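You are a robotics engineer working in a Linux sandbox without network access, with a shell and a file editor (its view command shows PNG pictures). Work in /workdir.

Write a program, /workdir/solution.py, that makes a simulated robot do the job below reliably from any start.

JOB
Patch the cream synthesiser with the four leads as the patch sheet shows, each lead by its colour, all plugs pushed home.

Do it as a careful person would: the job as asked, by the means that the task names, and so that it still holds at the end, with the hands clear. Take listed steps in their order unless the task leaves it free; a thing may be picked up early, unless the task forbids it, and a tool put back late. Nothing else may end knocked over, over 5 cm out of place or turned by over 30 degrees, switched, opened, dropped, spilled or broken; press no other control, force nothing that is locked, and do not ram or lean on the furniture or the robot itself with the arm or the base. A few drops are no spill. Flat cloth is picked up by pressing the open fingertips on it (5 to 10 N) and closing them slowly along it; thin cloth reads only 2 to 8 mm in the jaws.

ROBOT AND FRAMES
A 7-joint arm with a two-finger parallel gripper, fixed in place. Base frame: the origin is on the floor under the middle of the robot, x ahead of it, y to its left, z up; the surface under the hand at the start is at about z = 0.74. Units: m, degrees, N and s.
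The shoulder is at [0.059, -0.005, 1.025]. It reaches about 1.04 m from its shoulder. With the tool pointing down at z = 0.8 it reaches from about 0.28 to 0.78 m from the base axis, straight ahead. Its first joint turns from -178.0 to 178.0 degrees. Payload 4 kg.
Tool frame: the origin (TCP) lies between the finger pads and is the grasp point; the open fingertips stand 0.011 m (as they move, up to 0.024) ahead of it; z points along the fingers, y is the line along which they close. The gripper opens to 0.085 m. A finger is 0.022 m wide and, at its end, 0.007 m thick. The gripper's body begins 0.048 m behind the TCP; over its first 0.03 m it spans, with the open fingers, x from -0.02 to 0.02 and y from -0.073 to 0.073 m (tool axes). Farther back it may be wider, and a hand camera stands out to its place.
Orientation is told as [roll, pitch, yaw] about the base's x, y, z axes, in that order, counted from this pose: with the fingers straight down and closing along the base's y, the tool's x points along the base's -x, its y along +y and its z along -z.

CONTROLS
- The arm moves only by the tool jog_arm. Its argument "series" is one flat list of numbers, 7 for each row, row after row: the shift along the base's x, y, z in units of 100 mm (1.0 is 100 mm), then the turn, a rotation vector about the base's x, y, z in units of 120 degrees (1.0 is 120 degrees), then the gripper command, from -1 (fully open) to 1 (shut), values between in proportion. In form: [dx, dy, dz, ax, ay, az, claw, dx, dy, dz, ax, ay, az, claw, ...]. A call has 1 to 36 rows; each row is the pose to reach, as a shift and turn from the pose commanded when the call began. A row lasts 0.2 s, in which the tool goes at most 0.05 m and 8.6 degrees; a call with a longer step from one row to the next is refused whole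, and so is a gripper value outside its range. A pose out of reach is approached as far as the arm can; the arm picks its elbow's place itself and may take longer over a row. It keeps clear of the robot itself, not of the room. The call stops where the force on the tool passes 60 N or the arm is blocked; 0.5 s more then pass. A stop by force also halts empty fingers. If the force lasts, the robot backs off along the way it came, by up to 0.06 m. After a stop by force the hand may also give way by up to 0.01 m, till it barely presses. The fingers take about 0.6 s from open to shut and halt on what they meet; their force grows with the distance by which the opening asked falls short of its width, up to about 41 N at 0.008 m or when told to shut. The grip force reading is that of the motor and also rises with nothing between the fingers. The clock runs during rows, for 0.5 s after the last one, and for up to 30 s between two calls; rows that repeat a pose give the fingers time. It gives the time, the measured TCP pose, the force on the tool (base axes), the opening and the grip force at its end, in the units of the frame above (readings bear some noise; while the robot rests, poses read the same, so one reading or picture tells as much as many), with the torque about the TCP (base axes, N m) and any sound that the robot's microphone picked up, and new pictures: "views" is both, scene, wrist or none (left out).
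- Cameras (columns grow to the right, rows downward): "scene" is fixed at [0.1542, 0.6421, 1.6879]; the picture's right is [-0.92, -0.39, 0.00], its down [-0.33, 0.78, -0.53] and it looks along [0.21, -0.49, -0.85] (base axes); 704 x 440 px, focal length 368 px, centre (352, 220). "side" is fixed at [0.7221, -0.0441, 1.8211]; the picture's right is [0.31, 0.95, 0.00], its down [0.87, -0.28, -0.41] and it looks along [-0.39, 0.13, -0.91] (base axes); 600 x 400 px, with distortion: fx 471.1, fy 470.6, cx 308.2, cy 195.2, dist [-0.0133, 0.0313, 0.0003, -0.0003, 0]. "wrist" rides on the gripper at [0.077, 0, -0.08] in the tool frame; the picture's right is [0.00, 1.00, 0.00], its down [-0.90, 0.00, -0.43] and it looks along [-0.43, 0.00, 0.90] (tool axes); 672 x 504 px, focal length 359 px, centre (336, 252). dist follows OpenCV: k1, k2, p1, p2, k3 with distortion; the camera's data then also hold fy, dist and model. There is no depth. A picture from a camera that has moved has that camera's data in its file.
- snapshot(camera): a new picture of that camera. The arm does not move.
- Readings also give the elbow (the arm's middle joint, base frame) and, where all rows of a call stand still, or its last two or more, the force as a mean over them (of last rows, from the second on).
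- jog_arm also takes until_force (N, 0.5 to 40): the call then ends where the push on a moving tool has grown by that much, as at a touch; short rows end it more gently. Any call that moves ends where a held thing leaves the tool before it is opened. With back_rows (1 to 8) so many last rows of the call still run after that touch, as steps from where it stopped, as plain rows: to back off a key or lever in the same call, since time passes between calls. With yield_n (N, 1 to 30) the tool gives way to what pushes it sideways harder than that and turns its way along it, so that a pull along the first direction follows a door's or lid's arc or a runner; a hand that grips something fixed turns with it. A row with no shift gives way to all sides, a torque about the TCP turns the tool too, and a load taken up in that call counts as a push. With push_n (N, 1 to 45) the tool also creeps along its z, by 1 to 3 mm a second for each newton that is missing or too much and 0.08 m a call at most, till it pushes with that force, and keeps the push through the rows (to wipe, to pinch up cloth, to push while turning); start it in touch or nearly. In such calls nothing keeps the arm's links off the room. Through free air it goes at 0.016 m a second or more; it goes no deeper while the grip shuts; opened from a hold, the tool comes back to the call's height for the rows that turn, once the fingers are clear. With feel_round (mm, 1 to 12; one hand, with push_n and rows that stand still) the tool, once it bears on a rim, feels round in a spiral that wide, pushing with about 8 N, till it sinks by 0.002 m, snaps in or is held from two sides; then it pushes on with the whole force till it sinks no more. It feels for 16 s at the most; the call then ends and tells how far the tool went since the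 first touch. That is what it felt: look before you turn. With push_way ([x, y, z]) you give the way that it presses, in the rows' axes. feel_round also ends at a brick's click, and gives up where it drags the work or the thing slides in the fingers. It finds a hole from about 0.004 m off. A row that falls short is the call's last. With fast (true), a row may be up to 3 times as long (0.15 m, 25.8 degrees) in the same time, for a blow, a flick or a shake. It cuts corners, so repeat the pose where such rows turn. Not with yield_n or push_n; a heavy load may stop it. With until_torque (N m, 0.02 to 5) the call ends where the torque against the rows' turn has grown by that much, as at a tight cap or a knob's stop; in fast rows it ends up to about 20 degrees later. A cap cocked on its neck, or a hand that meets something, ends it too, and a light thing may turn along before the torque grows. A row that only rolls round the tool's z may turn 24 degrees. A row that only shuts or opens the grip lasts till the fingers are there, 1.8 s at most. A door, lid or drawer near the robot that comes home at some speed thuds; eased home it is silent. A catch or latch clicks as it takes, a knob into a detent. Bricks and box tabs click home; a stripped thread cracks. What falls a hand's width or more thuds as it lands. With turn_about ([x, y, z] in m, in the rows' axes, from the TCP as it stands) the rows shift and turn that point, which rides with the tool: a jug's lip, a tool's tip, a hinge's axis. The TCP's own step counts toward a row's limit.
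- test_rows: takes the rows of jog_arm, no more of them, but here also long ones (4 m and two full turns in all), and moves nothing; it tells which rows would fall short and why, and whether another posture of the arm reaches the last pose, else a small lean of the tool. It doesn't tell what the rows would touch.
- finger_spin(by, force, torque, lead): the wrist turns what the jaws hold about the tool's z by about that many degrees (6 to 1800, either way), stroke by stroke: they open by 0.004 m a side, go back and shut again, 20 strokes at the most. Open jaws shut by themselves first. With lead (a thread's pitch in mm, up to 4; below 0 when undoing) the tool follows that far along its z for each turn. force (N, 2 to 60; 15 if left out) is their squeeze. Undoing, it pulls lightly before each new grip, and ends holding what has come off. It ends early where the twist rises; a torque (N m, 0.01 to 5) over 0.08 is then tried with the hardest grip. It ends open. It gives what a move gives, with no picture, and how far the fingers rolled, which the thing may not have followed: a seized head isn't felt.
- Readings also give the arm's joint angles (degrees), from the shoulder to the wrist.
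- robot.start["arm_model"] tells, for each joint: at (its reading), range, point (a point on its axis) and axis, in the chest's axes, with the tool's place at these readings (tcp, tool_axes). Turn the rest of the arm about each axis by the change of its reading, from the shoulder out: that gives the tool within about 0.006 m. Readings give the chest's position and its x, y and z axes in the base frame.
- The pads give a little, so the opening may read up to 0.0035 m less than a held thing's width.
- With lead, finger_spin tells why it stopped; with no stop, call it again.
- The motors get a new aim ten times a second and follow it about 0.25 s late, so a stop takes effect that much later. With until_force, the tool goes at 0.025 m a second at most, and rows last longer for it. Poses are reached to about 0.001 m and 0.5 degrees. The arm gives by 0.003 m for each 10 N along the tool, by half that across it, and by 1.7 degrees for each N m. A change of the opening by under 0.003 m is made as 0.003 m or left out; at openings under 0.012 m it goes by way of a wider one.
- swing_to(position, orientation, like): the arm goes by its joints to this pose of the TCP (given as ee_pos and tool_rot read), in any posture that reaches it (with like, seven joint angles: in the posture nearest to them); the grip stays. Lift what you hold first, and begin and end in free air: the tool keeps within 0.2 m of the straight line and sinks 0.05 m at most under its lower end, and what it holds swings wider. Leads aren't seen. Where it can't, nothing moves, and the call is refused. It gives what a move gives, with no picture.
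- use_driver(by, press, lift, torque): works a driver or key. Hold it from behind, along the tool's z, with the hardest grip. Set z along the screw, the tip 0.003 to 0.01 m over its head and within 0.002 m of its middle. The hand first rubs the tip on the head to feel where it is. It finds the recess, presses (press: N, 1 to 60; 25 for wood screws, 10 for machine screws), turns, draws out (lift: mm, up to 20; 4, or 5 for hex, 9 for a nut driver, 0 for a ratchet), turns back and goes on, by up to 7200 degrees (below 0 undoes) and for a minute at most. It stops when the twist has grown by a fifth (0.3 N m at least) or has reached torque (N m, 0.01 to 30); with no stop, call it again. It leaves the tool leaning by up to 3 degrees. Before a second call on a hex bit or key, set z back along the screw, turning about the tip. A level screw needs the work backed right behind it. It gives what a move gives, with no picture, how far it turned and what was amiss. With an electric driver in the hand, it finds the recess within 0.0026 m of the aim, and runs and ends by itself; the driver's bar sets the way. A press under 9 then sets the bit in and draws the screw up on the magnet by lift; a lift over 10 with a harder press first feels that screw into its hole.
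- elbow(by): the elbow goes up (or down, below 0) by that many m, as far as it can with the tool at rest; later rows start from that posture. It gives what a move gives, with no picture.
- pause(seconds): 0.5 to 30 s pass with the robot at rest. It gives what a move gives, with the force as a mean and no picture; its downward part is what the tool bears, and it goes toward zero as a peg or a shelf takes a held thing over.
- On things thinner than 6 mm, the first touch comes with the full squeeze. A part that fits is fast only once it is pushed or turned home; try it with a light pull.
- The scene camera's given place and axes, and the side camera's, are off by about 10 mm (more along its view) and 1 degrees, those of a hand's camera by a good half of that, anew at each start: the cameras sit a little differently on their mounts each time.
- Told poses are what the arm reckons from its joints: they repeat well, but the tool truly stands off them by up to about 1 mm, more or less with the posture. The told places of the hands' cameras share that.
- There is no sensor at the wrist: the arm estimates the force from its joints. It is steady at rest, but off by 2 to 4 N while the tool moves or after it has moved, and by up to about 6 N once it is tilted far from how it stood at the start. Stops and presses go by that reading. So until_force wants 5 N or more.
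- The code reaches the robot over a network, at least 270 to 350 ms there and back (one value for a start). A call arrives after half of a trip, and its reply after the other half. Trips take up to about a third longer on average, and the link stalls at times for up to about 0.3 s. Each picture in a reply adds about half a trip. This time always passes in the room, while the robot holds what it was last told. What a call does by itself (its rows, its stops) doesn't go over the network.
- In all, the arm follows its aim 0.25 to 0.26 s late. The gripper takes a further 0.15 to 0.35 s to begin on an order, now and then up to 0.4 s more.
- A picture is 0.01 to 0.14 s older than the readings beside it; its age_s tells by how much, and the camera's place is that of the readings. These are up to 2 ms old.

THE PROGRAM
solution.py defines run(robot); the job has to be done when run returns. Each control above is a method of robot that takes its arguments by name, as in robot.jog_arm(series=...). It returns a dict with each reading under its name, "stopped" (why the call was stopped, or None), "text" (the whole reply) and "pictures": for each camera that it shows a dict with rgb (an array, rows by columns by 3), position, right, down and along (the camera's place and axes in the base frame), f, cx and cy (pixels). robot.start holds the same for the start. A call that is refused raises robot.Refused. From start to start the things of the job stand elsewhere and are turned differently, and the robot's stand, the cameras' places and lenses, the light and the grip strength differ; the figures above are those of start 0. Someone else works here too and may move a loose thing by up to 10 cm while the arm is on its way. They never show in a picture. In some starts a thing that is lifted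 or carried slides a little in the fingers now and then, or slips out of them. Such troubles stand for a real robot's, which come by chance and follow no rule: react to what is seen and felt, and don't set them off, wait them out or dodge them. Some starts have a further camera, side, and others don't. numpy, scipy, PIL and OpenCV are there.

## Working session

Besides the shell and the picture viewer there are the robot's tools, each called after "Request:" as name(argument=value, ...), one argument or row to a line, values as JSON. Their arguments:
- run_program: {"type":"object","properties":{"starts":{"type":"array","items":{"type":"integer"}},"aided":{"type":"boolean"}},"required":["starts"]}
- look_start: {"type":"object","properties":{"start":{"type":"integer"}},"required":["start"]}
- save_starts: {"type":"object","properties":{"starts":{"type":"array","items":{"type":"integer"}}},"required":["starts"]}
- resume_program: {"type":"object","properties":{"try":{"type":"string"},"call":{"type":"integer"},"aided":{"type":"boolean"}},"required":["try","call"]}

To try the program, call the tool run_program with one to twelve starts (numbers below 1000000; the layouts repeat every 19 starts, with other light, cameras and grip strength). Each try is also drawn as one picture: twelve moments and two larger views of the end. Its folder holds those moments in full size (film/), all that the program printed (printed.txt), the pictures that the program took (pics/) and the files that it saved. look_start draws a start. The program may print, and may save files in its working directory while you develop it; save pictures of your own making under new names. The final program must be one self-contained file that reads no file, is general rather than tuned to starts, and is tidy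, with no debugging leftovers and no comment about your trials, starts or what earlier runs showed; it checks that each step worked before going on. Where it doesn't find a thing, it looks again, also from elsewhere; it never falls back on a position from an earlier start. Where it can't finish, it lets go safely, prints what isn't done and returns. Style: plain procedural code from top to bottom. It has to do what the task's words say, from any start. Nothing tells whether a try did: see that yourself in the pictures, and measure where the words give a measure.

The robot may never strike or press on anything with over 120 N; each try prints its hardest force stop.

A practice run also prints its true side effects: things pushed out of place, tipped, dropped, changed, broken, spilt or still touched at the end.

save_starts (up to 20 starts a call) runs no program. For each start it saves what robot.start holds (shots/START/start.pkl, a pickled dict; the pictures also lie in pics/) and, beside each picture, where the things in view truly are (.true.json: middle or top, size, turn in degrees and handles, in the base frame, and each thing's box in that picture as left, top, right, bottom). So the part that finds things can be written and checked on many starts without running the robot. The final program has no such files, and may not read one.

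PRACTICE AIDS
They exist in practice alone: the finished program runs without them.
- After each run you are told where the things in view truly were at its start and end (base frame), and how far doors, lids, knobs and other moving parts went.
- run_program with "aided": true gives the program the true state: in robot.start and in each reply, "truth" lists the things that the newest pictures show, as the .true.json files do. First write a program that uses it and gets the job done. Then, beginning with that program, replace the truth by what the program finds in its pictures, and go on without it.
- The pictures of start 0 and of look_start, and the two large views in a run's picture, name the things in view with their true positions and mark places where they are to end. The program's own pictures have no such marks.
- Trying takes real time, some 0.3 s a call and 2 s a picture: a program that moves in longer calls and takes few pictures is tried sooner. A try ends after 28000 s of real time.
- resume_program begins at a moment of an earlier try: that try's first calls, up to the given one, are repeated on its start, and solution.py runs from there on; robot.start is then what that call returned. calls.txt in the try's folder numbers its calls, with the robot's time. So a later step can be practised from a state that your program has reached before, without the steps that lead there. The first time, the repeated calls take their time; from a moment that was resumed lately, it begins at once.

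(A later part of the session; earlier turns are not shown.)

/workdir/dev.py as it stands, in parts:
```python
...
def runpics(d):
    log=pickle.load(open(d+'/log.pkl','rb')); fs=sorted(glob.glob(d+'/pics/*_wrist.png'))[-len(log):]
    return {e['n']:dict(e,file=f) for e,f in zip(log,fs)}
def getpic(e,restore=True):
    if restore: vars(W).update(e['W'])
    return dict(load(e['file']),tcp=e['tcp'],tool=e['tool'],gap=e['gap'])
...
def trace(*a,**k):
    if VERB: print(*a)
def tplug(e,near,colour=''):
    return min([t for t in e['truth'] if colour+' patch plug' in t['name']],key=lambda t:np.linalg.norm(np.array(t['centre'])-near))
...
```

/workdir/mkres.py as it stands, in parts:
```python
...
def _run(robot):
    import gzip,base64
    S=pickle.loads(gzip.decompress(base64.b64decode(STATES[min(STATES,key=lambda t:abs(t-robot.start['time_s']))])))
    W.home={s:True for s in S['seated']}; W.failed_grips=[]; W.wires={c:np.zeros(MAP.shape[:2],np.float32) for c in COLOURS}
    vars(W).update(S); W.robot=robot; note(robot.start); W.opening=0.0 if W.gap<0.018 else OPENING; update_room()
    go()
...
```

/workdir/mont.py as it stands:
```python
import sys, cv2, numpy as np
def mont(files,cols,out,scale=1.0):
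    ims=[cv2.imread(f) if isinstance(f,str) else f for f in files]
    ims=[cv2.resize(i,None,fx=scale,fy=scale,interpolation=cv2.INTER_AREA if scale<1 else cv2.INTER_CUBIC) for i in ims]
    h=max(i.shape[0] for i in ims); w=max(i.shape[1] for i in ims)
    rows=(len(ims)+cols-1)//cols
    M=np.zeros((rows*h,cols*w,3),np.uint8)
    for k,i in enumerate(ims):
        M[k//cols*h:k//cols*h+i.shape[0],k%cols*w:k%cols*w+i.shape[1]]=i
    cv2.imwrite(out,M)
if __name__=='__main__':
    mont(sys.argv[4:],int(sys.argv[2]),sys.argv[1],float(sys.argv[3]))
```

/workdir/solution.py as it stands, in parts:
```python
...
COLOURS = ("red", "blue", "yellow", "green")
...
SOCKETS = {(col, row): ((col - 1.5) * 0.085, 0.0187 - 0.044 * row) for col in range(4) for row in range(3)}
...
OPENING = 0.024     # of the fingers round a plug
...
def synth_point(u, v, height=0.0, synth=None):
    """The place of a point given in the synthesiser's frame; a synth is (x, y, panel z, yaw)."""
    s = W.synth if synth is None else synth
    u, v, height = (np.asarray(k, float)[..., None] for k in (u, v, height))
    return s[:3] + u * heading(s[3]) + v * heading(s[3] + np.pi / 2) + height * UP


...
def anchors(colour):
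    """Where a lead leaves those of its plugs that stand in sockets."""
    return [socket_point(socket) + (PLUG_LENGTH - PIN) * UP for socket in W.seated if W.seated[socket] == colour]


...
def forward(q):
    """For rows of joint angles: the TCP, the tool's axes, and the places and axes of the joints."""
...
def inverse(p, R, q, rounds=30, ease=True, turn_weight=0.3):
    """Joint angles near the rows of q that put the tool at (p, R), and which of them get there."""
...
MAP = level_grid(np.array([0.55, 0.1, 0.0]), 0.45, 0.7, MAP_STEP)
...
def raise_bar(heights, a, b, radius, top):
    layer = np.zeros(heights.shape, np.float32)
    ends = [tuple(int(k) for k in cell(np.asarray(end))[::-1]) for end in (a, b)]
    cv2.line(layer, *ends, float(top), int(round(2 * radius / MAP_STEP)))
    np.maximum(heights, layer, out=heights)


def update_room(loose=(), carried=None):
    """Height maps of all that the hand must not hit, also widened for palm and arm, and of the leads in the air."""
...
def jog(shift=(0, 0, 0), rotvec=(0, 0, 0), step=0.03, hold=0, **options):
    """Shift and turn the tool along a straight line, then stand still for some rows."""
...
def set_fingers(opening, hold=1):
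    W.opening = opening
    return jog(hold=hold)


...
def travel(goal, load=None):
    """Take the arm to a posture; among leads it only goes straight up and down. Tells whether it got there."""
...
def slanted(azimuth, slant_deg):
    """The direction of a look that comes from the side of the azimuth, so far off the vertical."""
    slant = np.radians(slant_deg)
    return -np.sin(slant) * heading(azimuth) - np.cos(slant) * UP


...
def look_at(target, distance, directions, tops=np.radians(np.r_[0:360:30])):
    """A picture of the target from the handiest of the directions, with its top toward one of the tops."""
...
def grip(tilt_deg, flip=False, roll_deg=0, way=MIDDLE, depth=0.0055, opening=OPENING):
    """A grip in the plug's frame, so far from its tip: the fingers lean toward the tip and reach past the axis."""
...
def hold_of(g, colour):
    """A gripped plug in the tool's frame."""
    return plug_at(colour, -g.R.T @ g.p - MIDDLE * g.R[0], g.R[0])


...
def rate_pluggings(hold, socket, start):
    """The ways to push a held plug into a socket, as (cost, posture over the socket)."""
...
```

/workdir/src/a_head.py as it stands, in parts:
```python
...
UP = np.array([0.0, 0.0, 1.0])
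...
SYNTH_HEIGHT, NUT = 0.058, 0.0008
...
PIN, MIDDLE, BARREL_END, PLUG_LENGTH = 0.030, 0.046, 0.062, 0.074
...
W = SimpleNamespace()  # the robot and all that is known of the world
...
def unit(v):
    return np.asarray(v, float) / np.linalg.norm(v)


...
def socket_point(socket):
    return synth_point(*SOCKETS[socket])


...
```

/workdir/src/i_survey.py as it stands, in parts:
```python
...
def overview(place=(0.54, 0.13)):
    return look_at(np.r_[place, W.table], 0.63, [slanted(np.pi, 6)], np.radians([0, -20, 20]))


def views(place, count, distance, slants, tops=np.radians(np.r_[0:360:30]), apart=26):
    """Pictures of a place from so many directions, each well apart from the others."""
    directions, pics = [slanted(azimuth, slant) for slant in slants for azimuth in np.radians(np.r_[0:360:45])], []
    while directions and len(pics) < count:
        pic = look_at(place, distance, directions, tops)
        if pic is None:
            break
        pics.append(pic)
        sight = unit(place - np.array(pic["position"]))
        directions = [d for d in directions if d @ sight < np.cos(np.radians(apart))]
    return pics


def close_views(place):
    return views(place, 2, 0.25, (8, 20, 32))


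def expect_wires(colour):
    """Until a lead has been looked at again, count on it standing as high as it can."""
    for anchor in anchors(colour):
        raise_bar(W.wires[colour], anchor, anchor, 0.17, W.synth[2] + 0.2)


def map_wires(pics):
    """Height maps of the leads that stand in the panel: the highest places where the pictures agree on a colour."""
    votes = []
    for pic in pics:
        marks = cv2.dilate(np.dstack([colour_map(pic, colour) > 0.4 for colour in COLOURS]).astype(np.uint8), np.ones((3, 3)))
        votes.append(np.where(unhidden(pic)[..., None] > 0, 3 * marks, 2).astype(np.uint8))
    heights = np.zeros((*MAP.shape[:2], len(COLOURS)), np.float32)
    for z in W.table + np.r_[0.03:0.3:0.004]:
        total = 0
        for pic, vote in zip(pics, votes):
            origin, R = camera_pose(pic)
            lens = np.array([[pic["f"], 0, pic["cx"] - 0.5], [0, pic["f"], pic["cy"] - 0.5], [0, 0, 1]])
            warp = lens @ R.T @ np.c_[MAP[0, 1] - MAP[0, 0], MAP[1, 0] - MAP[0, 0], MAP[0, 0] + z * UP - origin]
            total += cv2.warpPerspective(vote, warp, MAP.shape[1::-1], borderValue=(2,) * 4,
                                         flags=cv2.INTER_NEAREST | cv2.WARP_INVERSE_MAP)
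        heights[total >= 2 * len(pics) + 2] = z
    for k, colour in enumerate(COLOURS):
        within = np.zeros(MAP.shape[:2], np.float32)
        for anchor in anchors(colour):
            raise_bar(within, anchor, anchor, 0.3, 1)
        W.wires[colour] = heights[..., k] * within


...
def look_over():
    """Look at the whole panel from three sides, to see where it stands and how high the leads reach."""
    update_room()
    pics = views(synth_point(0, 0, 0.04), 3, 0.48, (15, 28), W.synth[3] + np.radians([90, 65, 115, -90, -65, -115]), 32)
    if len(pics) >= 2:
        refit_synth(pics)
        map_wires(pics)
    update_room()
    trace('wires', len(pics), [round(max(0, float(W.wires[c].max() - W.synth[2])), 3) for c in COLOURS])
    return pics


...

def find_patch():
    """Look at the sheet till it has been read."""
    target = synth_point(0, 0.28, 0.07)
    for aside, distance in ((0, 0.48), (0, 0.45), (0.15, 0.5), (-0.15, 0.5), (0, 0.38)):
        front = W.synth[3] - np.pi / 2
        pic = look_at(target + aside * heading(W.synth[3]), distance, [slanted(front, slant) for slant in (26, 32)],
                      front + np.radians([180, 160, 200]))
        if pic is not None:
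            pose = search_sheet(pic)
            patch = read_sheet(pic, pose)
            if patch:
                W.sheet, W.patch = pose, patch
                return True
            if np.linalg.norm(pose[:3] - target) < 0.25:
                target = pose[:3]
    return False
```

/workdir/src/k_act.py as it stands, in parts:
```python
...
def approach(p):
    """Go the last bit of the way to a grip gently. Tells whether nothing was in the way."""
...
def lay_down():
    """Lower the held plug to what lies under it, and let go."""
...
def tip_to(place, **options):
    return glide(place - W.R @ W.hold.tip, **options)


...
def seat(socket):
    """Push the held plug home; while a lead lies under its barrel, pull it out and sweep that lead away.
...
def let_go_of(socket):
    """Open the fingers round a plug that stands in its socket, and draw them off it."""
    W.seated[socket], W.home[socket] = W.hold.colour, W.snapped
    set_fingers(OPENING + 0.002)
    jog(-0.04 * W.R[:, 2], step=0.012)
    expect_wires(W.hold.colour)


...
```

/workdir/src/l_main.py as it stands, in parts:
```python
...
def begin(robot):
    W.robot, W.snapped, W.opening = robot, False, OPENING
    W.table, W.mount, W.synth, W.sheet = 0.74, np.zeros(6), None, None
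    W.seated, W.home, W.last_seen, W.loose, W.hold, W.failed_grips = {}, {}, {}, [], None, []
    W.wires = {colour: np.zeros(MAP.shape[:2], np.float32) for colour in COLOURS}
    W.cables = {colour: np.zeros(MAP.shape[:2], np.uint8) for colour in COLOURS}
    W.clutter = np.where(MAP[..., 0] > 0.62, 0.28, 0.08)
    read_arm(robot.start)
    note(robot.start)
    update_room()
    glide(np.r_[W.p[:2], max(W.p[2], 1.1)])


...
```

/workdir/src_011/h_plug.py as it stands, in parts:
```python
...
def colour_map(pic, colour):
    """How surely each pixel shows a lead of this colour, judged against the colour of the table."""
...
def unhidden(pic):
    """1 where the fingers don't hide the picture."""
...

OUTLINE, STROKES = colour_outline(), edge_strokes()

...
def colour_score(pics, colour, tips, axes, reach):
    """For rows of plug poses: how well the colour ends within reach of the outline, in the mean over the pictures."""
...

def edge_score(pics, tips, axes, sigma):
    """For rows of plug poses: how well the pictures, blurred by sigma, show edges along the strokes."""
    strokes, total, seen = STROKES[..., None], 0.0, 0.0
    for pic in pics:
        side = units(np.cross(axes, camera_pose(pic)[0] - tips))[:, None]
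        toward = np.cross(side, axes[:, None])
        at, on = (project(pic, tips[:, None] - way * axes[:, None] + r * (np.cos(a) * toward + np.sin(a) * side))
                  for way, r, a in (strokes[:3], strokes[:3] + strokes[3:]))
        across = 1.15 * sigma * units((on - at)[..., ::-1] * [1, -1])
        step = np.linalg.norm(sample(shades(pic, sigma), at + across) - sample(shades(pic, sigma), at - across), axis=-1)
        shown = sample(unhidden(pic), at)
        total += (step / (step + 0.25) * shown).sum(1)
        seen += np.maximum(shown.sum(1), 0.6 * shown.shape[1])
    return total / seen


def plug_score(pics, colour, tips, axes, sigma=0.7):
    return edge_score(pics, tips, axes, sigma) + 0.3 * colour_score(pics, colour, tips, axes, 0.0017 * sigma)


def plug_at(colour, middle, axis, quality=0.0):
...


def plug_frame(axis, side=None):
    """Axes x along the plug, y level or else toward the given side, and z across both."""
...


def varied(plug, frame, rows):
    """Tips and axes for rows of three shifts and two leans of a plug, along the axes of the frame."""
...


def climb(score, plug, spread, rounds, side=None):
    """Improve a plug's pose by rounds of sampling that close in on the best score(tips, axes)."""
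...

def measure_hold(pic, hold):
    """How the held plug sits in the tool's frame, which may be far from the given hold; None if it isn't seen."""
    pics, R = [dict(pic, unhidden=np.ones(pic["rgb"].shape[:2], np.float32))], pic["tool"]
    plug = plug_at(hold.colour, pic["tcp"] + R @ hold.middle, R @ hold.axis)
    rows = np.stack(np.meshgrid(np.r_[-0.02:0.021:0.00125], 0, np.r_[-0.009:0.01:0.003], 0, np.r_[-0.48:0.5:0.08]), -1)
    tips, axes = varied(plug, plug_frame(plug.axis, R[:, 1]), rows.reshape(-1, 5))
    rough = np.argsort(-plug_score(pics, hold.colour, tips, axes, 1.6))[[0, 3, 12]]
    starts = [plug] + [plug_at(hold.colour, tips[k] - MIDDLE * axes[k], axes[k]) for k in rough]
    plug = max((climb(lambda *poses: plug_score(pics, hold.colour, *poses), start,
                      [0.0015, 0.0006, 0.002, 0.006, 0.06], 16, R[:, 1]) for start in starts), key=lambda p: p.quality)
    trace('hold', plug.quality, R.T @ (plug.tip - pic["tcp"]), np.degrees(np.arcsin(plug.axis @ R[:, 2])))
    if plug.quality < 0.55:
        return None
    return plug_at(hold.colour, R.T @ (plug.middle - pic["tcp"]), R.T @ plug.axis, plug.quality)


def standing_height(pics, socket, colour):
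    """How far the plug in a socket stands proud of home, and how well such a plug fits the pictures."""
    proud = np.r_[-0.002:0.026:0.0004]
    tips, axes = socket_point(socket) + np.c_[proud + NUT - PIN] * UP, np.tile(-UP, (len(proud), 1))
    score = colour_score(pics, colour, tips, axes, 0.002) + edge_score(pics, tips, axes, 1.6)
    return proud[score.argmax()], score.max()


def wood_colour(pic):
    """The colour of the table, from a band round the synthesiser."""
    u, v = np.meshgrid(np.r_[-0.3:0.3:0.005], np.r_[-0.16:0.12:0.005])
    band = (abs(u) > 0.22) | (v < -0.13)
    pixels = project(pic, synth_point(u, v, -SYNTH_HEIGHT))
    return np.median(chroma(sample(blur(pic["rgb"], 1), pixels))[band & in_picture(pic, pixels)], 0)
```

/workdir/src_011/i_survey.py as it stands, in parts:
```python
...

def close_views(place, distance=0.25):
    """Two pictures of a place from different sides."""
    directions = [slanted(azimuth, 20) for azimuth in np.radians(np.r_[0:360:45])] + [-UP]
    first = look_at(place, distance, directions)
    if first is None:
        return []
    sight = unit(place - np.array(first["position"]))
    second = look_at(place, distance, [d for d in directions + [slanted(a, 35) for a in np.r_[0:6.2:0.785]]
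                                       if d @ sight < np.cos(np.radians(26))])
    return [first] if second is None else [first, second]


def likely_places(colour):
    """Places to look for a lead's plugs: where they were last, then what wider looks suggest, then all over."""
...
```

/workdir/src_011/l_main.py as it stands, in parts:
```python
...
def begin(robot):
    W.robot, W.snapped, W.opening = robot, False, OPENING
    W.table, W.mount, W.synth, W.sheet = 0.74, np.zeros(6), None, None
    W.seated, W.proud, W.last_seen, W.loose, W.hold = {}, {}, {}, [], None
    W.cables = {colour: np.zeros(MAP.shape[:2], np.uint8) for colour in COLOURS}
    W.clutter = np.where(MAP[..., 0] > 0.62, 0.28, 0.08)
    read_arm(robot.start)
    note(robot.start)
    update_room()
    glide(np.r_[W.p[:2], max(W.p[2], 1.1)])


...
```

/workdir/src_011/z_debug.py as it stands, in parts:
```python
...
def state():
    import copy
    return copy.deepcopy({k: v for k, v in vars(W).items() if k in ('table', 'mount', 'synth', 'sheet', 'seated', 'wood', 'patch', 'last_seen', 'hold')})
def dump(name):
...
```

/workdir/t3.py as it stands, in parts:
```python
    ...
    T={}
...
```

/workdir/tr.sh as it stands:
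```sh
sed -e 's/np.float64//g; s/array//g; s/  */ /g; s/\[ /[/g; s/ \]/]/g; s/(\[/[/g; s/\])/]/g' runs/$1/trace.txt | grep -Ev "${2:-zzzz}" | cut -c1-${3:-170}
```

View /workdir/v/b.png

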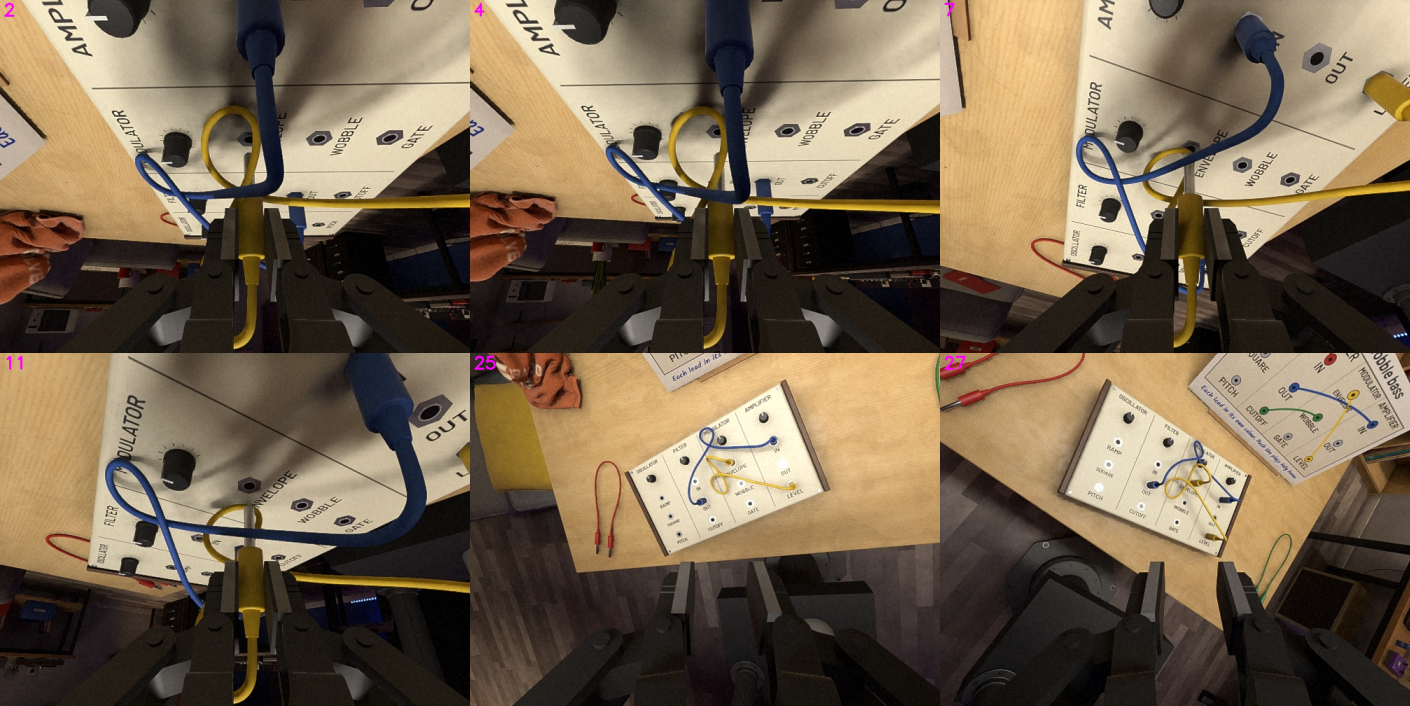

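View /workdir/v/a.png

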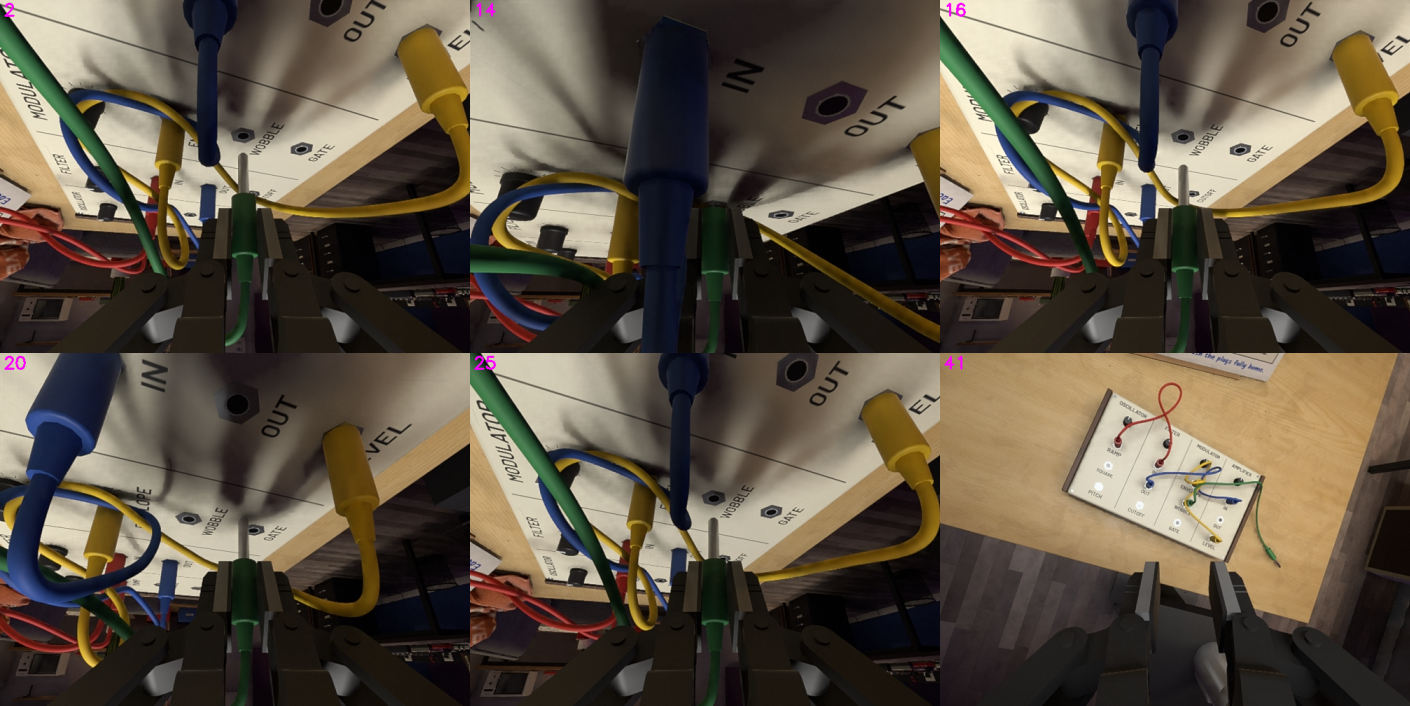

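```bash
cd /workdir; cat t12a.py | head -40; python3 - <<'E'
exec(open('/workdir/dev.py').read())
P=runpics('runs/014_start2'); print([t for t in P[11]['truth'] if 'yellow patch plug' in t['name']])
E
```

```text
exec(open('/workdir/dev.py').read())
import gzip
P=runpics('runs/010_start0'); ns=sorted(P)
rng=np.random.default_rng(1)
for n in (38,41,45,157,228,234,238,382,388,445,449,453,501,505,509):
    e=P[n]; pic=getpic(e); t=tplug(e,e['tcp']); c=e['tool'].T@(np.array(t['centre'])-e['tcp']); out=[]
    for k in range(2):
        tilt=np.radians((46 if n in(157,501,505,509) else 55)+rng.uniform(-20,20)*(k>0)); a=np.array([np.cos(tilt),0,np.sin(tilt)])
        t0=time.time()
        h=measure_hold(pic,plug_at(t['name'].split()[0],c*[1,0,1]-0.009*a+(k>0)*(a*rng.uniform(-.015,.015)+np.array([-a[2],0,a[0]])*rng.uniform(-.006,.006)),a))
        out.append('None' if h is None else '%s %.1f q%.2f'%(((h.middle+0.009*h.axis-c)*1000).round(1),np.degrees(np.arcsin(h.axis[2])),h.quality))
    print(n,' | '.join(out),round(time.time()-t0,2))
[{'name': 'yellow patch plug', 'centre': [0.417, 0.01, 0.805], 'size': [0.014, 0.014, 0.074], 'yaw': 110.0, 'tilt': 0, 'foot_top_z': [0.768, 0.843]}, {'name': 'yellow patch plug', 'centre': [0.479, 0.116, 0.851], 'size': [0.014, 0.014, 0.074], 'yaw': 3.0, 'tilt': 1, 'foot_top_z': [0.814, 0.888]}]
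```

```bash
cd /workdir; python3 - <<'E'
s=open('src/h_plug.py').read()
i=s.index('def measure_hold'); j=s.index('def standing_height')
s=s[:i]+'''def measure_hold(pic, hold):
    """How the held plug sits in the tool's frame, or None if it isn't seen.

    It may have slid far, but it takes clear edges to depart from the given hold, the more so if that was measured.
    """
    pics, R = [dict(pic, unhidden=np.ones(pic["rgb"].shape[:2], np.float32))], pic["tool"]
    before = plug_at(hold.colour, pic["tcp"] + R @ hold.middle, R @ hold.axis)
    doubt, most = (DOUBT, MOST) if hold.quality else (0.005, 0.05)

    def score(tips, axes):
        change = ((tips - before.tip) ** 2).sum(1) + ((0.03 * (axes - before.axis)) ** 2).sum(1)
        return plug_score(pics, hold.colour, tips, axes) - most * change / (change + doubt**2)

    rows = np.stack(np.meshgrid(np.r_[-0.02:0.021:0.00125], 0, np.r_[-0.009:0.01:0.003], 0, np.r_[-0.48:0.5:0.08]), -1)
    tips, axes = varied(before, plug_frame(before.axis, R[:, 1]), rows.reshape(-1, 5))
    rough = np.argsort(-plug_score(pics, hold.colour, tips, axes, 1.6))[[0, 3, 12]]
    starts = [before] + [plug_at(hold.colour, tips[k] - MIDDLE * axes[k], axes[k]) for k in rough]
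    plug = max((climb(score, start, [0.0015, 0.0006, 0.002, 0.006, 0.06], 16, R[:, 1]) for start in starts),
               key=lambda plug: plug.quality)
    trace('hold', plug.quality, R.T @ (plug.tip - pic["tcp"]), np.degrees(np.arcsin(plug.axis @ R[:, 2])))
    if plug.quality < 0.5:
        return None
    return plug_at(hold.colour, R.T @ (plug.middle - pic["tcp"]), R.T @ plug.axis, plug.quality)


'''+s[j:]
s=s.replace("OUTLINE, STROKES =","DOUBT, MOST = 0.003, 0.12\nOUTLINE, STROKES =")
open('src/h_plug.py','w').write(s)
E
cat > t15.py <<'E'
exec(open('/workdir/dev.py').read())
seqs=[]
for d in sorted(glob.glob('runs/011_*'))+['runs/014_start2']:
    P=runpics(d); cur=[]
    for l in open(d+'/trace.txt'):
        w=l.split()
        if len(w)<3 or not w[0].isdigit(): continue
        if w[2]=='gripped' and cur: seqs.append(cur); cur=[]
        if w[2]=='hold': cur.append(P[int(w[0])])
    if cur: seqs.append(cur)
DOUBT,MOST=float(sys.argv[1]),float(sys.argv[2])
rows=[]
for seq in seqs:
    hold=seq[0]['W']['hold']; out=[]
    for k,e in enumerate(seq):
        pic=getpic(e); t=tplug(e,e['tcp']+0.03*e['tool'][:,2],hold.colour)
        hold=measure_hold(pic,hold) or hold
        c=e['tcp']+e['tool']@(hold.middle+0.009*hold.axis); err=c-t['centre']; a=e['tool']@hold.axis
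        h=unit(-e['tool'][:,2]*[1,1,0]); tilt=np.degrees(np.arccos(-a[2]))
        if t['tilt']<10 and k==len(seq)-1: rows.append([err@h*1000,err@np.cross(UP,h)*1000,err[2]*1000,tilt-t['tilt'],hold.quality])
        out.append(round(np.degrees(np.arcsin(hold.axis[2])),1))
    if len(sys.argv)>3: print(out,np.round(rows[-1],1))
rows=np.array(rows); print(DOUBT,MOST,len(rows),rows.mean(0).round(2),rows.std(0).round(2),abs(rows).max(0).round(1),rows[:,4].min())
E
python3 t15.py 0.003 0.12 v | sed 's/np.float64//g; s/[()]//g' & python3 t15.py 0.003 0.0001; wait
```

```text
[54.1, 52.6, 52.6] [-0.5  0.6  0.   1.2  0.7]
[54.9, 55.2, 55.3] [ 0.7  0.2  0.1 -0.6  0.7]
[54.9, 54.2, 54.5] [-0.3  0.8  0.   0.9  0.9]
[49.1, 48.1, 47.9, 47.7] [ 0.1  0.7 -0.4 -0.6  0.9]
[55.3, 55.2, 54.9] [ 0.4 -0.5  0.4 -1.   0.9]
[45.9, 45.2, 45.1] [ 0.2 -0.6 -0.1  0.5  1. ]
[54.7, 54.8, 54.8] [0.5 0.7 0.3 0.9 0.7]
[49.7, 48.2, 47.6, 47.3, 47.0, 47.3, 47.3] [-2.3 -0.6 -1.3 -0.9  0.9]
[46.5, 45.7, 45.2] [-1.9 -0.2 -0.9  0.3  0.9]
[46.1, 45.9, 45.9] [-2.4  0.9  0.1  0.5  0.7]
[53.9, 53.7, 54.0, 55.3, 55.9, 56.0] [ 0.4  1.   0.3 -1.4  0.7]
[49.1, 49.4, 50.0] [ 0.3  0.7  0.3 -1.5  0.9]
[46.4, 46.4, 46.2] [-1.3  0.6  0.3 -2.1  0.7]
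[49.4, 48.7, 48.8] [-1.4  0.5 -0.2  0.3  0.9]
[45.7, 45.2, 44.5] [-1.5  0.4  0.1 -0.6  0.8]
[54.8, 50.1, 49.8, 49.8] [-1.8 -0.4 -0.9  0.3  0.9]
[46.2, 46.5, 46.5, 46.8] [-0.5 -0.4 -0.1 -0.7  0.9]
[54.5, 53.8, 53.4] [-2.1 -1.4 -1.   0.3  0.9]
[54.8, 54.9, 55.3, 55.0] [ 0.4 -1.4  0.  -1.3  0.9]
[54.2, 53.1, 53.2] [-1.2 -0.4 -0.7  0.2  0.9]
[45.5, 44.6, 44.6] [ 0.1  0.  -0.5  0.5  0.8]
[54.3, 53.1, 53.0] [-0.3 -0.9 -0.3 -0.8  0.9]
[45.3, 45.3, 45.2] [-1.4 -1.1 -0.7 -0.6  0.9]
[45.4, 46.0, 45.9] [ 0.8 -0.5  0.6  0.1  0.9]
[45.5, 45.6, 45.7] [ 0.2 -0.1  0.2 -0.8  0.8]
[55.7, 55.8, 55.7, 55.8, 55.5, 55.6] [ 1.2 -0.5  0.8 -0.2  0.9]
[45.6, 44.6, 44.1] [ 1.4 -0.6  0.3 -2.   1. ]
[50.4, 49.3, 49.0] [-1.7 -0.5  0.7 -0.5  0.9]
[50.2, 49.6, 49.5] [-1.6 -0.9 -0.1  0.2  0.9]
[54.1, 53.1, 53.0] [-0.9 -0.1 -0.2  0.1  0.9]
[45.6, 45.5, 45.4] [-1.  -1.  -0.2  0.3  0.7]
[50.9, 52.5, 52.1, 53.0, 53.3] [-2.4  0.1 -1.1  0.6  0.9]
0.003 0.12 32 [-0.62 -0.15 -0.13 -0.27  0.85] [1.1  0.68 0.52 0.83 0.08] [2.4 1.4 1.3 2.1 1. ] 0.6638124024611541
0.003 0.0001 32 [-0.85 -0.15 -0.19 -0.31  0.86] [1.16 0.68 0.5  0.73 0.08] [2.6 1.4 1.3 2.  1. ] 0.673075886009349
```

```bash
cd /workdir; python3 - <<'E'
s=open('src/h_plug.py').read()
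s=s.replace("DOUBT, MOST = 0.003, 0.12\n","").replace("(DOUBT, MOST)","(0.003, 0.12)")
s=s.replace('''def edge_score(pics, tips, axes, sigma):
    """For rows of plug poses: how well the pictures, blurred by sigma, show edges along the strokes."""
    strokes, total, seen = STROKES[..., None], 0.0, 0.0''','''def edge_score(pics, tips, axes, sigma, hidden=0.0):
    """For rows of plug poses: how well the pictures, blurred by sigma, show edges along the strokes not hidden."""
    strokes, total, seen = STROKES[:, STROKES[0] >= hidden, None], 0.0, 0.0''')
i=s.index('def standing_height'); j=s.index('def wood_colour')
s=s[:i]+'''def standing_height(pics, socket, colour):
    """How far the plug in a socket stands proud of home, and how well such a plug fits the pictures."""
    shifts = np.stack(np.meshgrid(*[np.r_[-0.001:0.0011:0.0005]] * 2, np.r_[-0.002:0.02:0.0005]), -1).reshape(-1, 3)
    tips, axes = socket_point(socket) + shifts + (NUT - PIN) * UP, np.tile(-UP, (len(shifts), 1))
    score = edge_score(pics, tips, axes, 0.7, PIN) + CW * colour_score(pics, colour, tips, axes, 0.0015)
    return shifts[score.argmax(), 2], score.max()


'''+s[j:]
open('src/h_plug.py','w').write(s)
E
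cat > t16.py <<'E'
exec(open('/workdir/dev.py').read())
for CW in (0.0,0.3,1.0):
  for d in sorted(glob.glob('runs/011_start[125]')):
    P=runpics(d); ns=sorted(P)[-4:-1]
    pics=[getpic(P[n]) for n in ns]; pics=[p for p in pics if p['position'][2]>1.0]
    out=[]
    for s,c in W.seated.items():
        pr,q=standing_height(pics,s,c); t=tplug(P[sorted(P)[-1]],socket_point(s),c)
        out.append('%s %.1f/%d q%.2f'%(c[0],pr*1000,round((t['centre'][2]-0.805)*1000),q))
    print(CW,len(pics),' | '.join(out))
E
python3 t16.py
```

```text
0.0 2 r 2.0/0 q0.65 | r 0.5/0 q0.71 | b 2.0/0 q0.59 | b 1.0/0 q0.67 | y 2.5/1 q0.62 | y 1.0/0 q0.63 | g 1.5/0 q0.64 | g 2.5/0 q0.70
0.0 2 b 1.5/0 q0.68 | b 2.5/1 q0.73 | y 0.0/0 q0.63 | y 3.5/5 q0.66 | r 2.0/1 q0.71 | r 1.0/0 q0.70 | g 2.5/0 q0.73 | g 2.5/0 q0.74
0.0 3 b 0.5/1 q0.66 | b 2.5/0 q0.70 | y -1.0/1 q0.65 | y -0.5/1 q0.58 | r -0.5/0 q0.72 | r 2.5/0 q0.73 | g 6.0/4 q0.66 | g 2.5/4 q0.66
0.3 2 r 2.5/0 q0.74 | r 2.0/0 q0.75 | b 8.0/0 q0.58 | b 0.5/0 q0.63 | y 0.5/1 q0.66 | y 2.0/0 q0.68 | g 2.0/0 q0.72 | g 1.0/0 q0.75
0.3 2 b 2.0/0 q0.78 | b 2.5/1 q0.83 | y 2.5/0 q0.76 | y 3.5/5 q0.77 | r 2.0/1 q0.81 | r 1.5/0 q0.77 | g 2.5/0 q0.90 | g 2.5/0 q0.90
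0.3 3 b 0.5/1 q0.77 | b 2.0/0 q0.81 | y 2.0/1 q0.78 | y 1.0/1 q0.65 | r 1.5/0 q0.84 | r 2.5/0 q0.86 | g 6.0/4 q0.81 | g 3.0/4 q0.81
1.0 2 r 3.0/0 q0.99 | r 2.0/0 q0.92 | b 8.0/0 q0.58 | b 1.0/0 q0.56 | y 2.0/1 q0.78 | y 2.5/0 q0.87 | g 2.5/0 q0.96 | g 1.0/0 q0.89
1.0 2 b 2.0/0 q1.04 | b 2.0/1 q1.07 | y 3.0/0 q1.10 | y 4.5/5 q1.05 | r 3.0/1 q1.06 | r 2.5/0 q0.98 | g 2.5/0 q1.28 | g 2.5/0 q1.30
1.0 3 b 2.0/1 q1.05 | b 1.5/0 q1.09 | y 2.0/1 q1.10 | y 2.5/1 q0.82 | r 3.0/0 q1.14 | r 2.5/0 q1.15 | g 6.0/4 q1.17 | g 3.0/4 q1.15
```

```bash
cd /workdir; cat > ed.py <<'E'
def sub(f,a,b,n=1):
    f='/workdir/src/'+f; s=open(f).read(); assert s.count(a)>=1,(f,a); open(f,'w').write(s.replace(a,b) if n==0 else s.replace(a,b,n))
def cut(f,a,b,new):
    f='/workdir/src/'+f; s=open(f).read(); i=s.index(a); j=s.index(b,i) if b else len(s); open(f,'w').write(s[:i]+new+s[j:])
E
python3 - <<'E'
from ed import *
sub('h_plug.py',' + CW * colour_score(pics, colour, tips, axes, 0.0015)','')
sub('h_plug.py','def standing_height(pics, socket, colour):','def standing_height(pics, socket):')
cut('i_survey.py','def views(','def expect_wires','''def close_views(place, distance=0.25):
    """Two pictures of a place from different sides."""
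    directions = [slanted(azimuth, 20) for azimuth in np.radians(np.r_[0:360:45])] + [-UP]
    first = look_at(place, distance, directions)
    if first is None:
        return []
    sight = unit(place - np.array(first["position"]))
    second = look_at(place, distance, [d for d in directions + [slanted(a, 35) for a in np.r_[0:6.2:0.785]]
                                       if d @ sight < np.cos(np.radians(26))])
    return [first] if second is None else [first, second]


''')
cut('i_survey.py','''    pics = views(synth_point(0, 0, 0.04)''','    if len(pics) >= 2','''    tops = W.synth[3] + np.radians([90, 70, 110, -90, -70, -110])
    sides = (-80, 180, 80) if W.p[1] < W.synth[1] else (80, 180, -80)
    pics = [look_at(synth_point(0, 0.01, 0.04), 0.48,
                    [slanted(np.radians(side + k), slant) for k in (-12, 12) for slant in (22, 27)], tops) for side in sides]
    pics = [pic for pic in pics if pic is not None]
''')
sub('i_survey.py','''        heights[total >= 2 * len(pics) + 2] = z
    for k, colour in enumerate(COLOURS):
        within = np.zeros(MAP.shape[:2], np.float32)
        for anchor in anchors(colour):
            raise_bar(within, anchor, anchor, 0.3, 1)
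        W.wires[colour] = heights[..., k] * within
''','''        heights[total == 3 * len(pics)] = z
    for k, colour in enumerate(COLOURS):
        ways = [np.linalg.norm(MAP + heights[..., k, None] * UP - anchor, axis=-1) for anchor in anchors(colour)]
        W.wires[colour] = heights[..., k] * (np.sum(ways, 0) < 0.42) * bool(ways)
''')
sub('i_survey.py','''    votes = []
    for pic in pics:
        marks = cv2.dilate(np.dstack([colour_map(pic, colour) > 0.4 for colour in COLOURS]).astype(np.uint8), np.ones((3, 3)))
        votes.append(np.where(unhidden(pic)[..., None] > 0, 3 * marks, 2).astype(np.uint8))
''','''    votes = []
    for pic in pics:
        marks = cv2.dilate(np.dstack([colour_map(pic, colour) > 0.25 for colour in COLOURS]).astype(np.uint8), np.ones((3, 3)))
        votes.append(np.where(unhidden(pic)[..., None] > 0, 3 * marks, 2).astype(np.uint8))
''')
sub('i_survey.py','''def find_patch():''','''def inspect():
    """Look at the standing plugs from low down, and note those that are gone or stand proud."""
    pics = []
    for u, side in ((0.04, -30), (0, -90), (-0.04, -150), (-0.04, 170), (0.04, 10)):
        directions = [slanted(W.synth[3] + np.radians(side + k), slant) for k in (-15, 0, 15) for slant in (45, 52)]
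        pics.append(look_at(synth_point(u, -0.02, 0.02), 0.33, directions))
    pics = [pic for pic in pics if pic is not None]
    trace('inspect', len(pics), [(s, *np.round(standing_height(pics, s), 4)) for s in SOCKETS] if pics else None)


def find_patch():''')
open('src/k_act.py','a').write('''

def push_again(socket):
    """Grip a plug that stands in its socket but isn't home, and push it home."""
    hold, target = hold_of(grip(55), W.seated.pop(socket)), socket_point(socket)
    update_room()
    W.seated[socket] = hold.colour
    set_fingers(OPENING + 0.002)
    for _, q in rate_pluggings(hold, socket, W.q)[:4]:
        R = forward(q[None])[1][0]
        p = target + (W.proud[socket] - PIN) * UP - R @ hold.tip
        back, reached = inverse(p[None] - 0.04 * R[:, 2], R[None], q[None], ease=False)
        if reached[0] and travel(back[0]) and approach(p):
            set_fingers(0.0)
            if 0.011 < W.gap < 0.016:
                W.hold = hold
                del W.seated[socket]
                update_room(carried=hold.colour)
                tip_to(target + 0.016 * UP, step=0.005)
                return let_go_of(socket) if seat(socket) else lay_down()
            set_fingers(OPENING + 0.002)
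            jog(-0.04 * W.R[:, 2], step=0.012)
''')
sub('k_act.py','W.seated[socket], W.home[socket] = W.hold.colour, W.snapped','W.seated[socket], W.proud[socket] = W.hold.colour, 0.0 if W.snapped else 0.005')
sub('l_main.py','W.seated, W.home,','W.seated, W.proud,')
cut('l_main.py','''    update_room()
    for azimuth in (90, 0, 180)''',None,'''    for socket in [socket for socket in W.seated if W.proud[socket]]:
        push_again(socket)
        look_over()
    inspect()
    overview()
    print(len(W.seated), [s for s in W.proud if W.proud[s]])
''')
sub('z_debug.py',"'last_seen', 'hold')","'last_seen', 'hold', 'proud')")
E
sed -i "s/W.home={s:True for s in S\['seated'\]}; //" mkres.py; sh build.sh; python3 -m pyflakes solution.py 2>/dev/null | head
```

```text
1655 solution.py
```

Request:
run_program(
  starts=[0,5,8,16],
  aided=true,
)

```text
start 0: the program ran to its end; ended at 888 s after 421 calls; force stops 1, the hardest at 60 N; side effects: none; picture: runs/016_start0/film.png
truly, at the start (base frame, m): red patch lead middle [0.457, 0.488, 0.744]; red patch plug middle [0.344, 0.417, 0.747], turned 119.0 degrees; red patch plug middle [0.328, 0.454, 0.747], turned -72.0 degrees; blue patch lead middle [0.427, -0.171, 0.744]; blue patch plug middle [0.296, -0.196, 0.747], turned 102.0 degrees; blue patch plug middle [0.295, -0.156, 0.747], turned -94.0 degrees; yellow patch lead middle [0.444, -0.247, 0.744]; yellow patch plug middle [0.313, -0.276, 0.747], turned 106.0 degrees; yellow patch plug middle [0.31, -0.236, 0.747], turned -96.0 degrees; green patch lead middle [0.441, -0.321, 0.744]; green patch plug middle [0.311, -0.351, 0.747], turned 103.0 degrees; green patch plug middle [0.308, -0.311, 0.747], turned -101.0 degrees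; patch synthesiser amplifier knob middle [0.463, -0.07, 0.807], turned to 135.0 degrees (shut 0.0, open 270.0); patch synthesiser modulator knob middle [0.473, 0.014, 0.807], turned to 135.0 degrees (shut 0.0, open 270.0); patch synthesiser middle [0.415, 0.064, 0.77], turned -97.0 degrees; patch synthesiser filter knob middle [0.483, 0.098, 0.807], turned to 135.0 degrees (shut 0.0, open 270.0)
truly, at the end (base frame, m): red patch lead middle [0.471, 0.102, 0.83]; red patch plug middle [0.448, 0.188, 0.805], turned -72.0 degrees; red patch plug middle [0.438, 0.104, 0.805], turned 87.0 degrees; blue patch lead middle [0.4, 0.019, 0.823]; blue patch plug middle [0.418, -0.065, 0.805], turned 77.0 degrees; blue patch plug middle [0.394, 0.109, 0.805], turned 41.0 degrees; yellow patch lead middle [0.354, 0.051, 0.851]; yellow patch plug middle [0.428, 0.019, 0.805], turned 172.0 degrees; yellow patch plug middle [0.33, -0.054, 0.805], turned 100.0 degrees; green patch lead middle [0.312, 0.045, 0.84]; green patch plug middle [0.35, 0.114, 0.805], turned -23.0 degrees; green patch plug middle [0.384, 0.025, 0.805], turned -82.0 degrees
truly, parts that move: patch synthesiser amplifier knob turns from 0 (shut) to 270 (open) degrees: 135 at the start, 135 to 135 on the way, 135 at the end; patch synthesiser modulator knob turns from 0 (shut) to 270 (open) degrees: 135 at the start, 135 to 135 on the way, 135 at the end; patch synthesiser filter knob turns from 0 (shut) to 270 (open) degrees: 135 at the start, 135 to 135 on the way, 135 at the end; patch synthesiser oscillator knob turns from 0 (shut) to 270 (open) degrees: 135 at the start, 135 to 135 on the way, 135 at the end
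8 []

start 5: the program ran to its end; ended at 1420 s after 666 calls; force stops 0; side effects: none; picture: runs/016_start5/film.png
truly, at the start (base frame, m): red patch lead middle [0.434, 0.594, 0.744]; red patch plug middle [0.318, 0.53, 0.747], turned 116.0 degrees; red patch plug middle [0.304, 0.568, 0.747], turned -75.0 degrees; blue patch lead middle [0.548, -0.069, 0.743]; blue patch plug middle [0.414, -0.067, 0.747], turned -121.0 degrees; blue patch plug middle [0.421, -0.028, 0.747], turned -120.0 degrees; yellow patch lead middle [0.428, -0.028, 0.745]; yellow patch plug middle [0.293, -0.033, 0.747], turned 81.0 degrees; yellow patch plug middle [0.3, 0.007, 0.747], turned 81.0 degrees; green patch lead middle [0.473, -0.127, 0.746]; green patch plug middle [0.363, -0.201, 0.747], turned -72.0 degrees; green patch plug middle [0.344, -0.165, 0.747], turned -65.0 degrees; patch synthesiser amplifier knob middle [0.479, 0.111, 0.807], turned to 135.0 degrees (shut 0.0, open 270.0); patch synthesiser modulator knob middle [0.487, 0.196, 0.807], turned to 135.0 degrees (shut 0.0, open 270.0); patch synthesiser filter knob middle [0.495, 0.28, 0.807], turned to 135.0 degrees (shut 0.0, open 270.0); patch synthesiser middle [0.428, 0.244, 0.77], turned -96.0 degrees
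truly, at the end (base frame, m): red patch lead middle [0.445, 0.341, 0.827]; red patch plug middle [0.45, 0.285, 0.805], turned -71.0 degrees; red patch plug middle [0.458, 0.369, 0.805], turned -61.0 degrees; blue patch lead middle [0.45, 0.214, 0.838]; blue patch plug middle [0.406, 0.289, 0.805], turned -130.0 degrees; blue patch plug middle [0.433, 0.116, 0.805], turned 107.0 degrees; yellow patch lead middle [0.471, 0.15, 0.819]; yellow patch plug middle [0.563, 0.016, 0.748], turned 174.0 degrees; yellow patch plug middle [0.346, 0.124, 0.805], turned 52.0 degrees; green patch lead middle [0.377, 0.205, 0.852]; green patch plug middle [0.398, 0.204, 0.805], turned 115.0 degrees; green patch plug middle [0.362, 0.293, 0.805], turned 81.0 degrees
truly, parts that move: patch synthesiser amplifier knob turns from 0 (shut) to 270 (open) degrees: 135 at the start, 135 to 135 on the way, 135 at the end; patch synthesiser modulator knob turns from 0 (shut) to 270 (open) degrees: 135 at the start, 135 to 135 on the way, 135 at the end; patch synthesiser filter knob turns from 0 (shut) to 270 (open) degrees: 135 at the start, 135 to 135 on the way, 135 at the end; patch synthesiser oscillator knob turns from 0 (shut) to 270 (open) degrees: 135 at the start, 135 to 135 on the way, 135 at the end
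7 []

start 8: the program ran to its end; ended at 1776 s after 926 calls; force stops 0; side effects: none; picture: runs/016_start8/film.png
truly, at the start (base frame, m): red patch lead middle [0.619, 0.661, 0.744]; red patch plug middle [0.518, 0.574, 0.747], turned 128.0 degrees; red patch plug middle [0.497, 0.608, 0.747], turned -64.0 degrees; blue patch lead middle [0.629, -0.078, 0.744]; blue patch plug middle [0.499, -0.046, 0.747], turned -121.0 degrees; blue patch plug middle [0.515, -0.009, 0.747], turned -120.0 degrees; yellow patch lead middle [0.539, -0.11, 0.745]; yellow patch plug middle [0.406, -0.118, 0.747], turned 87.0 degrees; yellow patch plug middle [0.409, -0.078, 0.747], turned 88.0 degrees; green patch lead middle [0.628, -0.176, 0.744]; green patch plug middle [0.498, -0.206, 0.747], turned 103.0 degrees; green patch plug middle [0.495, -0.166, 0.747], turned 99.0 degrees; patch synthesiser amplifier knob middle [0.587, 0.1, 0.807], turned to 135.0 degrees (shut 0.0, open 270.0); patch synthesiser modulator knob middle [0.592, 0.185, 0.807], turned to 135.0 degrees (shut 0.0, open 270.0); patch synthesiser middle [0.53, 0.231, 0.77], turned -93.0 degrees; patch synthesiser filter knob middle [0.596, 0.27, 0.807], turned to 135.0 degrees (shut 0.0, open 270.0)
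truly, at the end (base frame, m): red patch lead middle [0.523, 0.538, 0.744]; red patch plug middle [0.415, 0.457, 0.747], turned 127.0 degrees; red patch plug middle [0.376, 0.579, 0.747], turned -110.0 degrees; blue patch lead middle [0.47, 0.211, 0.864]; blue patch plug middle [0.54, 0.103, 0.806], turned -86.0 degrees; blue patch plug middle [0.501, 0.274, 0.805], turned 133.0 degrees; yellow patch lead middle [0.473, 0.194, 0.853]; yellow patch plug middle [0.452, 0.105, 0.805], turned 80.0 degrees; yellow patch plug middle [0.543, 0.187, 0.805], turned 39.0 degrees; green patch lead middle [0.431, 0.208, 0.838]; green patch plug middle [0.457, 0.275, 0.805], turned 81.0 degrees; green patch plug middle [0.498, 0.189, 0.805], turned 173.0 degrees
truly, parts that move: patch synthesiser amplifier knob turns from 0 (shut) to 270 (open) degrees: 135 at the start, 135 to 135 on the way, 135 at the end; patch synthesiser modulator knob turns from 0 (shut) to 270 (open) degrees: 135 at the start, 135 to 135 on the way, 135 at the end; patch synthesiser filter knob turns from 0 (shut) to 270 (open) degrees: 135 at the start, 135 to 135 on the way, 135 at the end; patch synthesiser oscillator knob turns from 0 (shut) to 270 (open) degrees: 135 at the start, 135 to 135 on the way, 135 at the end
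6 []

start 16: the program ran to its end; ended at 1426 s after 700 calls; force stops 0; side effects: none; picture: runs/016_start16/film.png
truly, at the start (base frame, m): red patch lead middle [0.507, 0.55, 0.744]; red patch plug middle [0.392, 0.482, 0.747], turned 118.0 degrees; red patch plug middle [0.377, 0.519, 0.747], turned -73.0 degrees; blue patch lead middle [0.482, -0.095, 0.744]; blue patch plug middle [0.349, -0.11, 0.747], turned 120.0 degrees; blue patch plug middle [0.351, -0.07, 0.747], turned -99.0 degrees; yellow patch lead middle [0.496, -0.156, 0.747]; yellow patch plug middle [0.364, -0.18, 0.747], turned 92.0 degrees; yellow patch plug middle [0.364, -0.14, 0.747], turned 106.0 degrees; green patch lead middle [0.563, -0.208, 0.744]; green patch plug middle [0.439, -0.256, 0.747], turned 117.0 degrees; green patch plug middle [0.429, -0.217, 0.747], turned 108.0 degrees; patch synthesiser amplifier knob middle [0.523, 0.026, 0.807], turned to 135.0 degrees (shut 0.0, open 270.0); patch synthesiser modulator knob middle [0.548, 0.107, 0.807], turned to 135.0 degrees (shut 0.0, open 270.0); patch synthesiser middle [0.499, 0.166, 0.77], turned -107.0 degrees; patch synthesiser filter knob middle [0.573, 0.188, 0.807], turned to 135.0 degrees (shut 0.0, open 270.0)
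truly, at the end (base frame, m): red patch lead middle [0.531, 0.438, 0.783]; red patch plug middle [0.363, 0.517, 0.747], turned 50.0 degrees; red patch plug middle [0.554, 0.374, 0.805], turned -71.0 degrees; blue patch lead middle [0.535, 0.199, 0.84]; blue patch plug middle [0.489, 0.303, 0.805], turned 34.0 degrees; blue patch plug middle [0.485, 0.128, 0.805], turned 89.0 degrees; yellow patch lead middle [0.424, 0.242, 0.879]; yellow patch plug middle [0.508, 0.21, 0.806], turned 148.0 degrees; yellow patch plug middle [0.4, 0.152, 0.805], turned 99.0 degrees; green patch lead middle [0.392, 0.267, 0.893]; green patch plug middle [0.446, 0.315, 0.805], turned -83.0 degrees; green patch plug middle [0.466, 0.222, 0.805], turned 93.0 degrees; patch synthesiser oscillator knob middle [0.598, 0.361, 0.807], turned to 135.0 degrees (shut 0.0, open 270.0); patch synthesiser middle [0.502, 0.256, 0.77], turned -106.0 degrees; patch synthesiser filter knob middle [0.575, 0.279, 0.807], turned to 135.0 degrees (shut 0.0, open 270.0); patch synthesiser modulator knob middle [0.552, 0.198, 0.807], turned to 135.0 degrees (shut 0.0, open 270.0)
truly, parts that move: patch synthesiser amplifier knob turns from 0 (shut) to 270 (open) degrees: 135 at the start, 135 to 135 on the way, 135 at the end; patch synthesiser modulator knob turns from 0 (shut) to 270 (open) degrees: 135 at the start, 135 to 135 on the way, 135 at the end; patch synthesiser filter knob turns from 0 (shut) to 270 (open) degrees: 135 at the start, 135 to 135 on the way, 135 at the end; patch synthesiser oscillator knob turns from 0 (shut) to 270 (open) degrees: 135 at the start, 135 to 135 on the way, 135 at the end
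7 []
```

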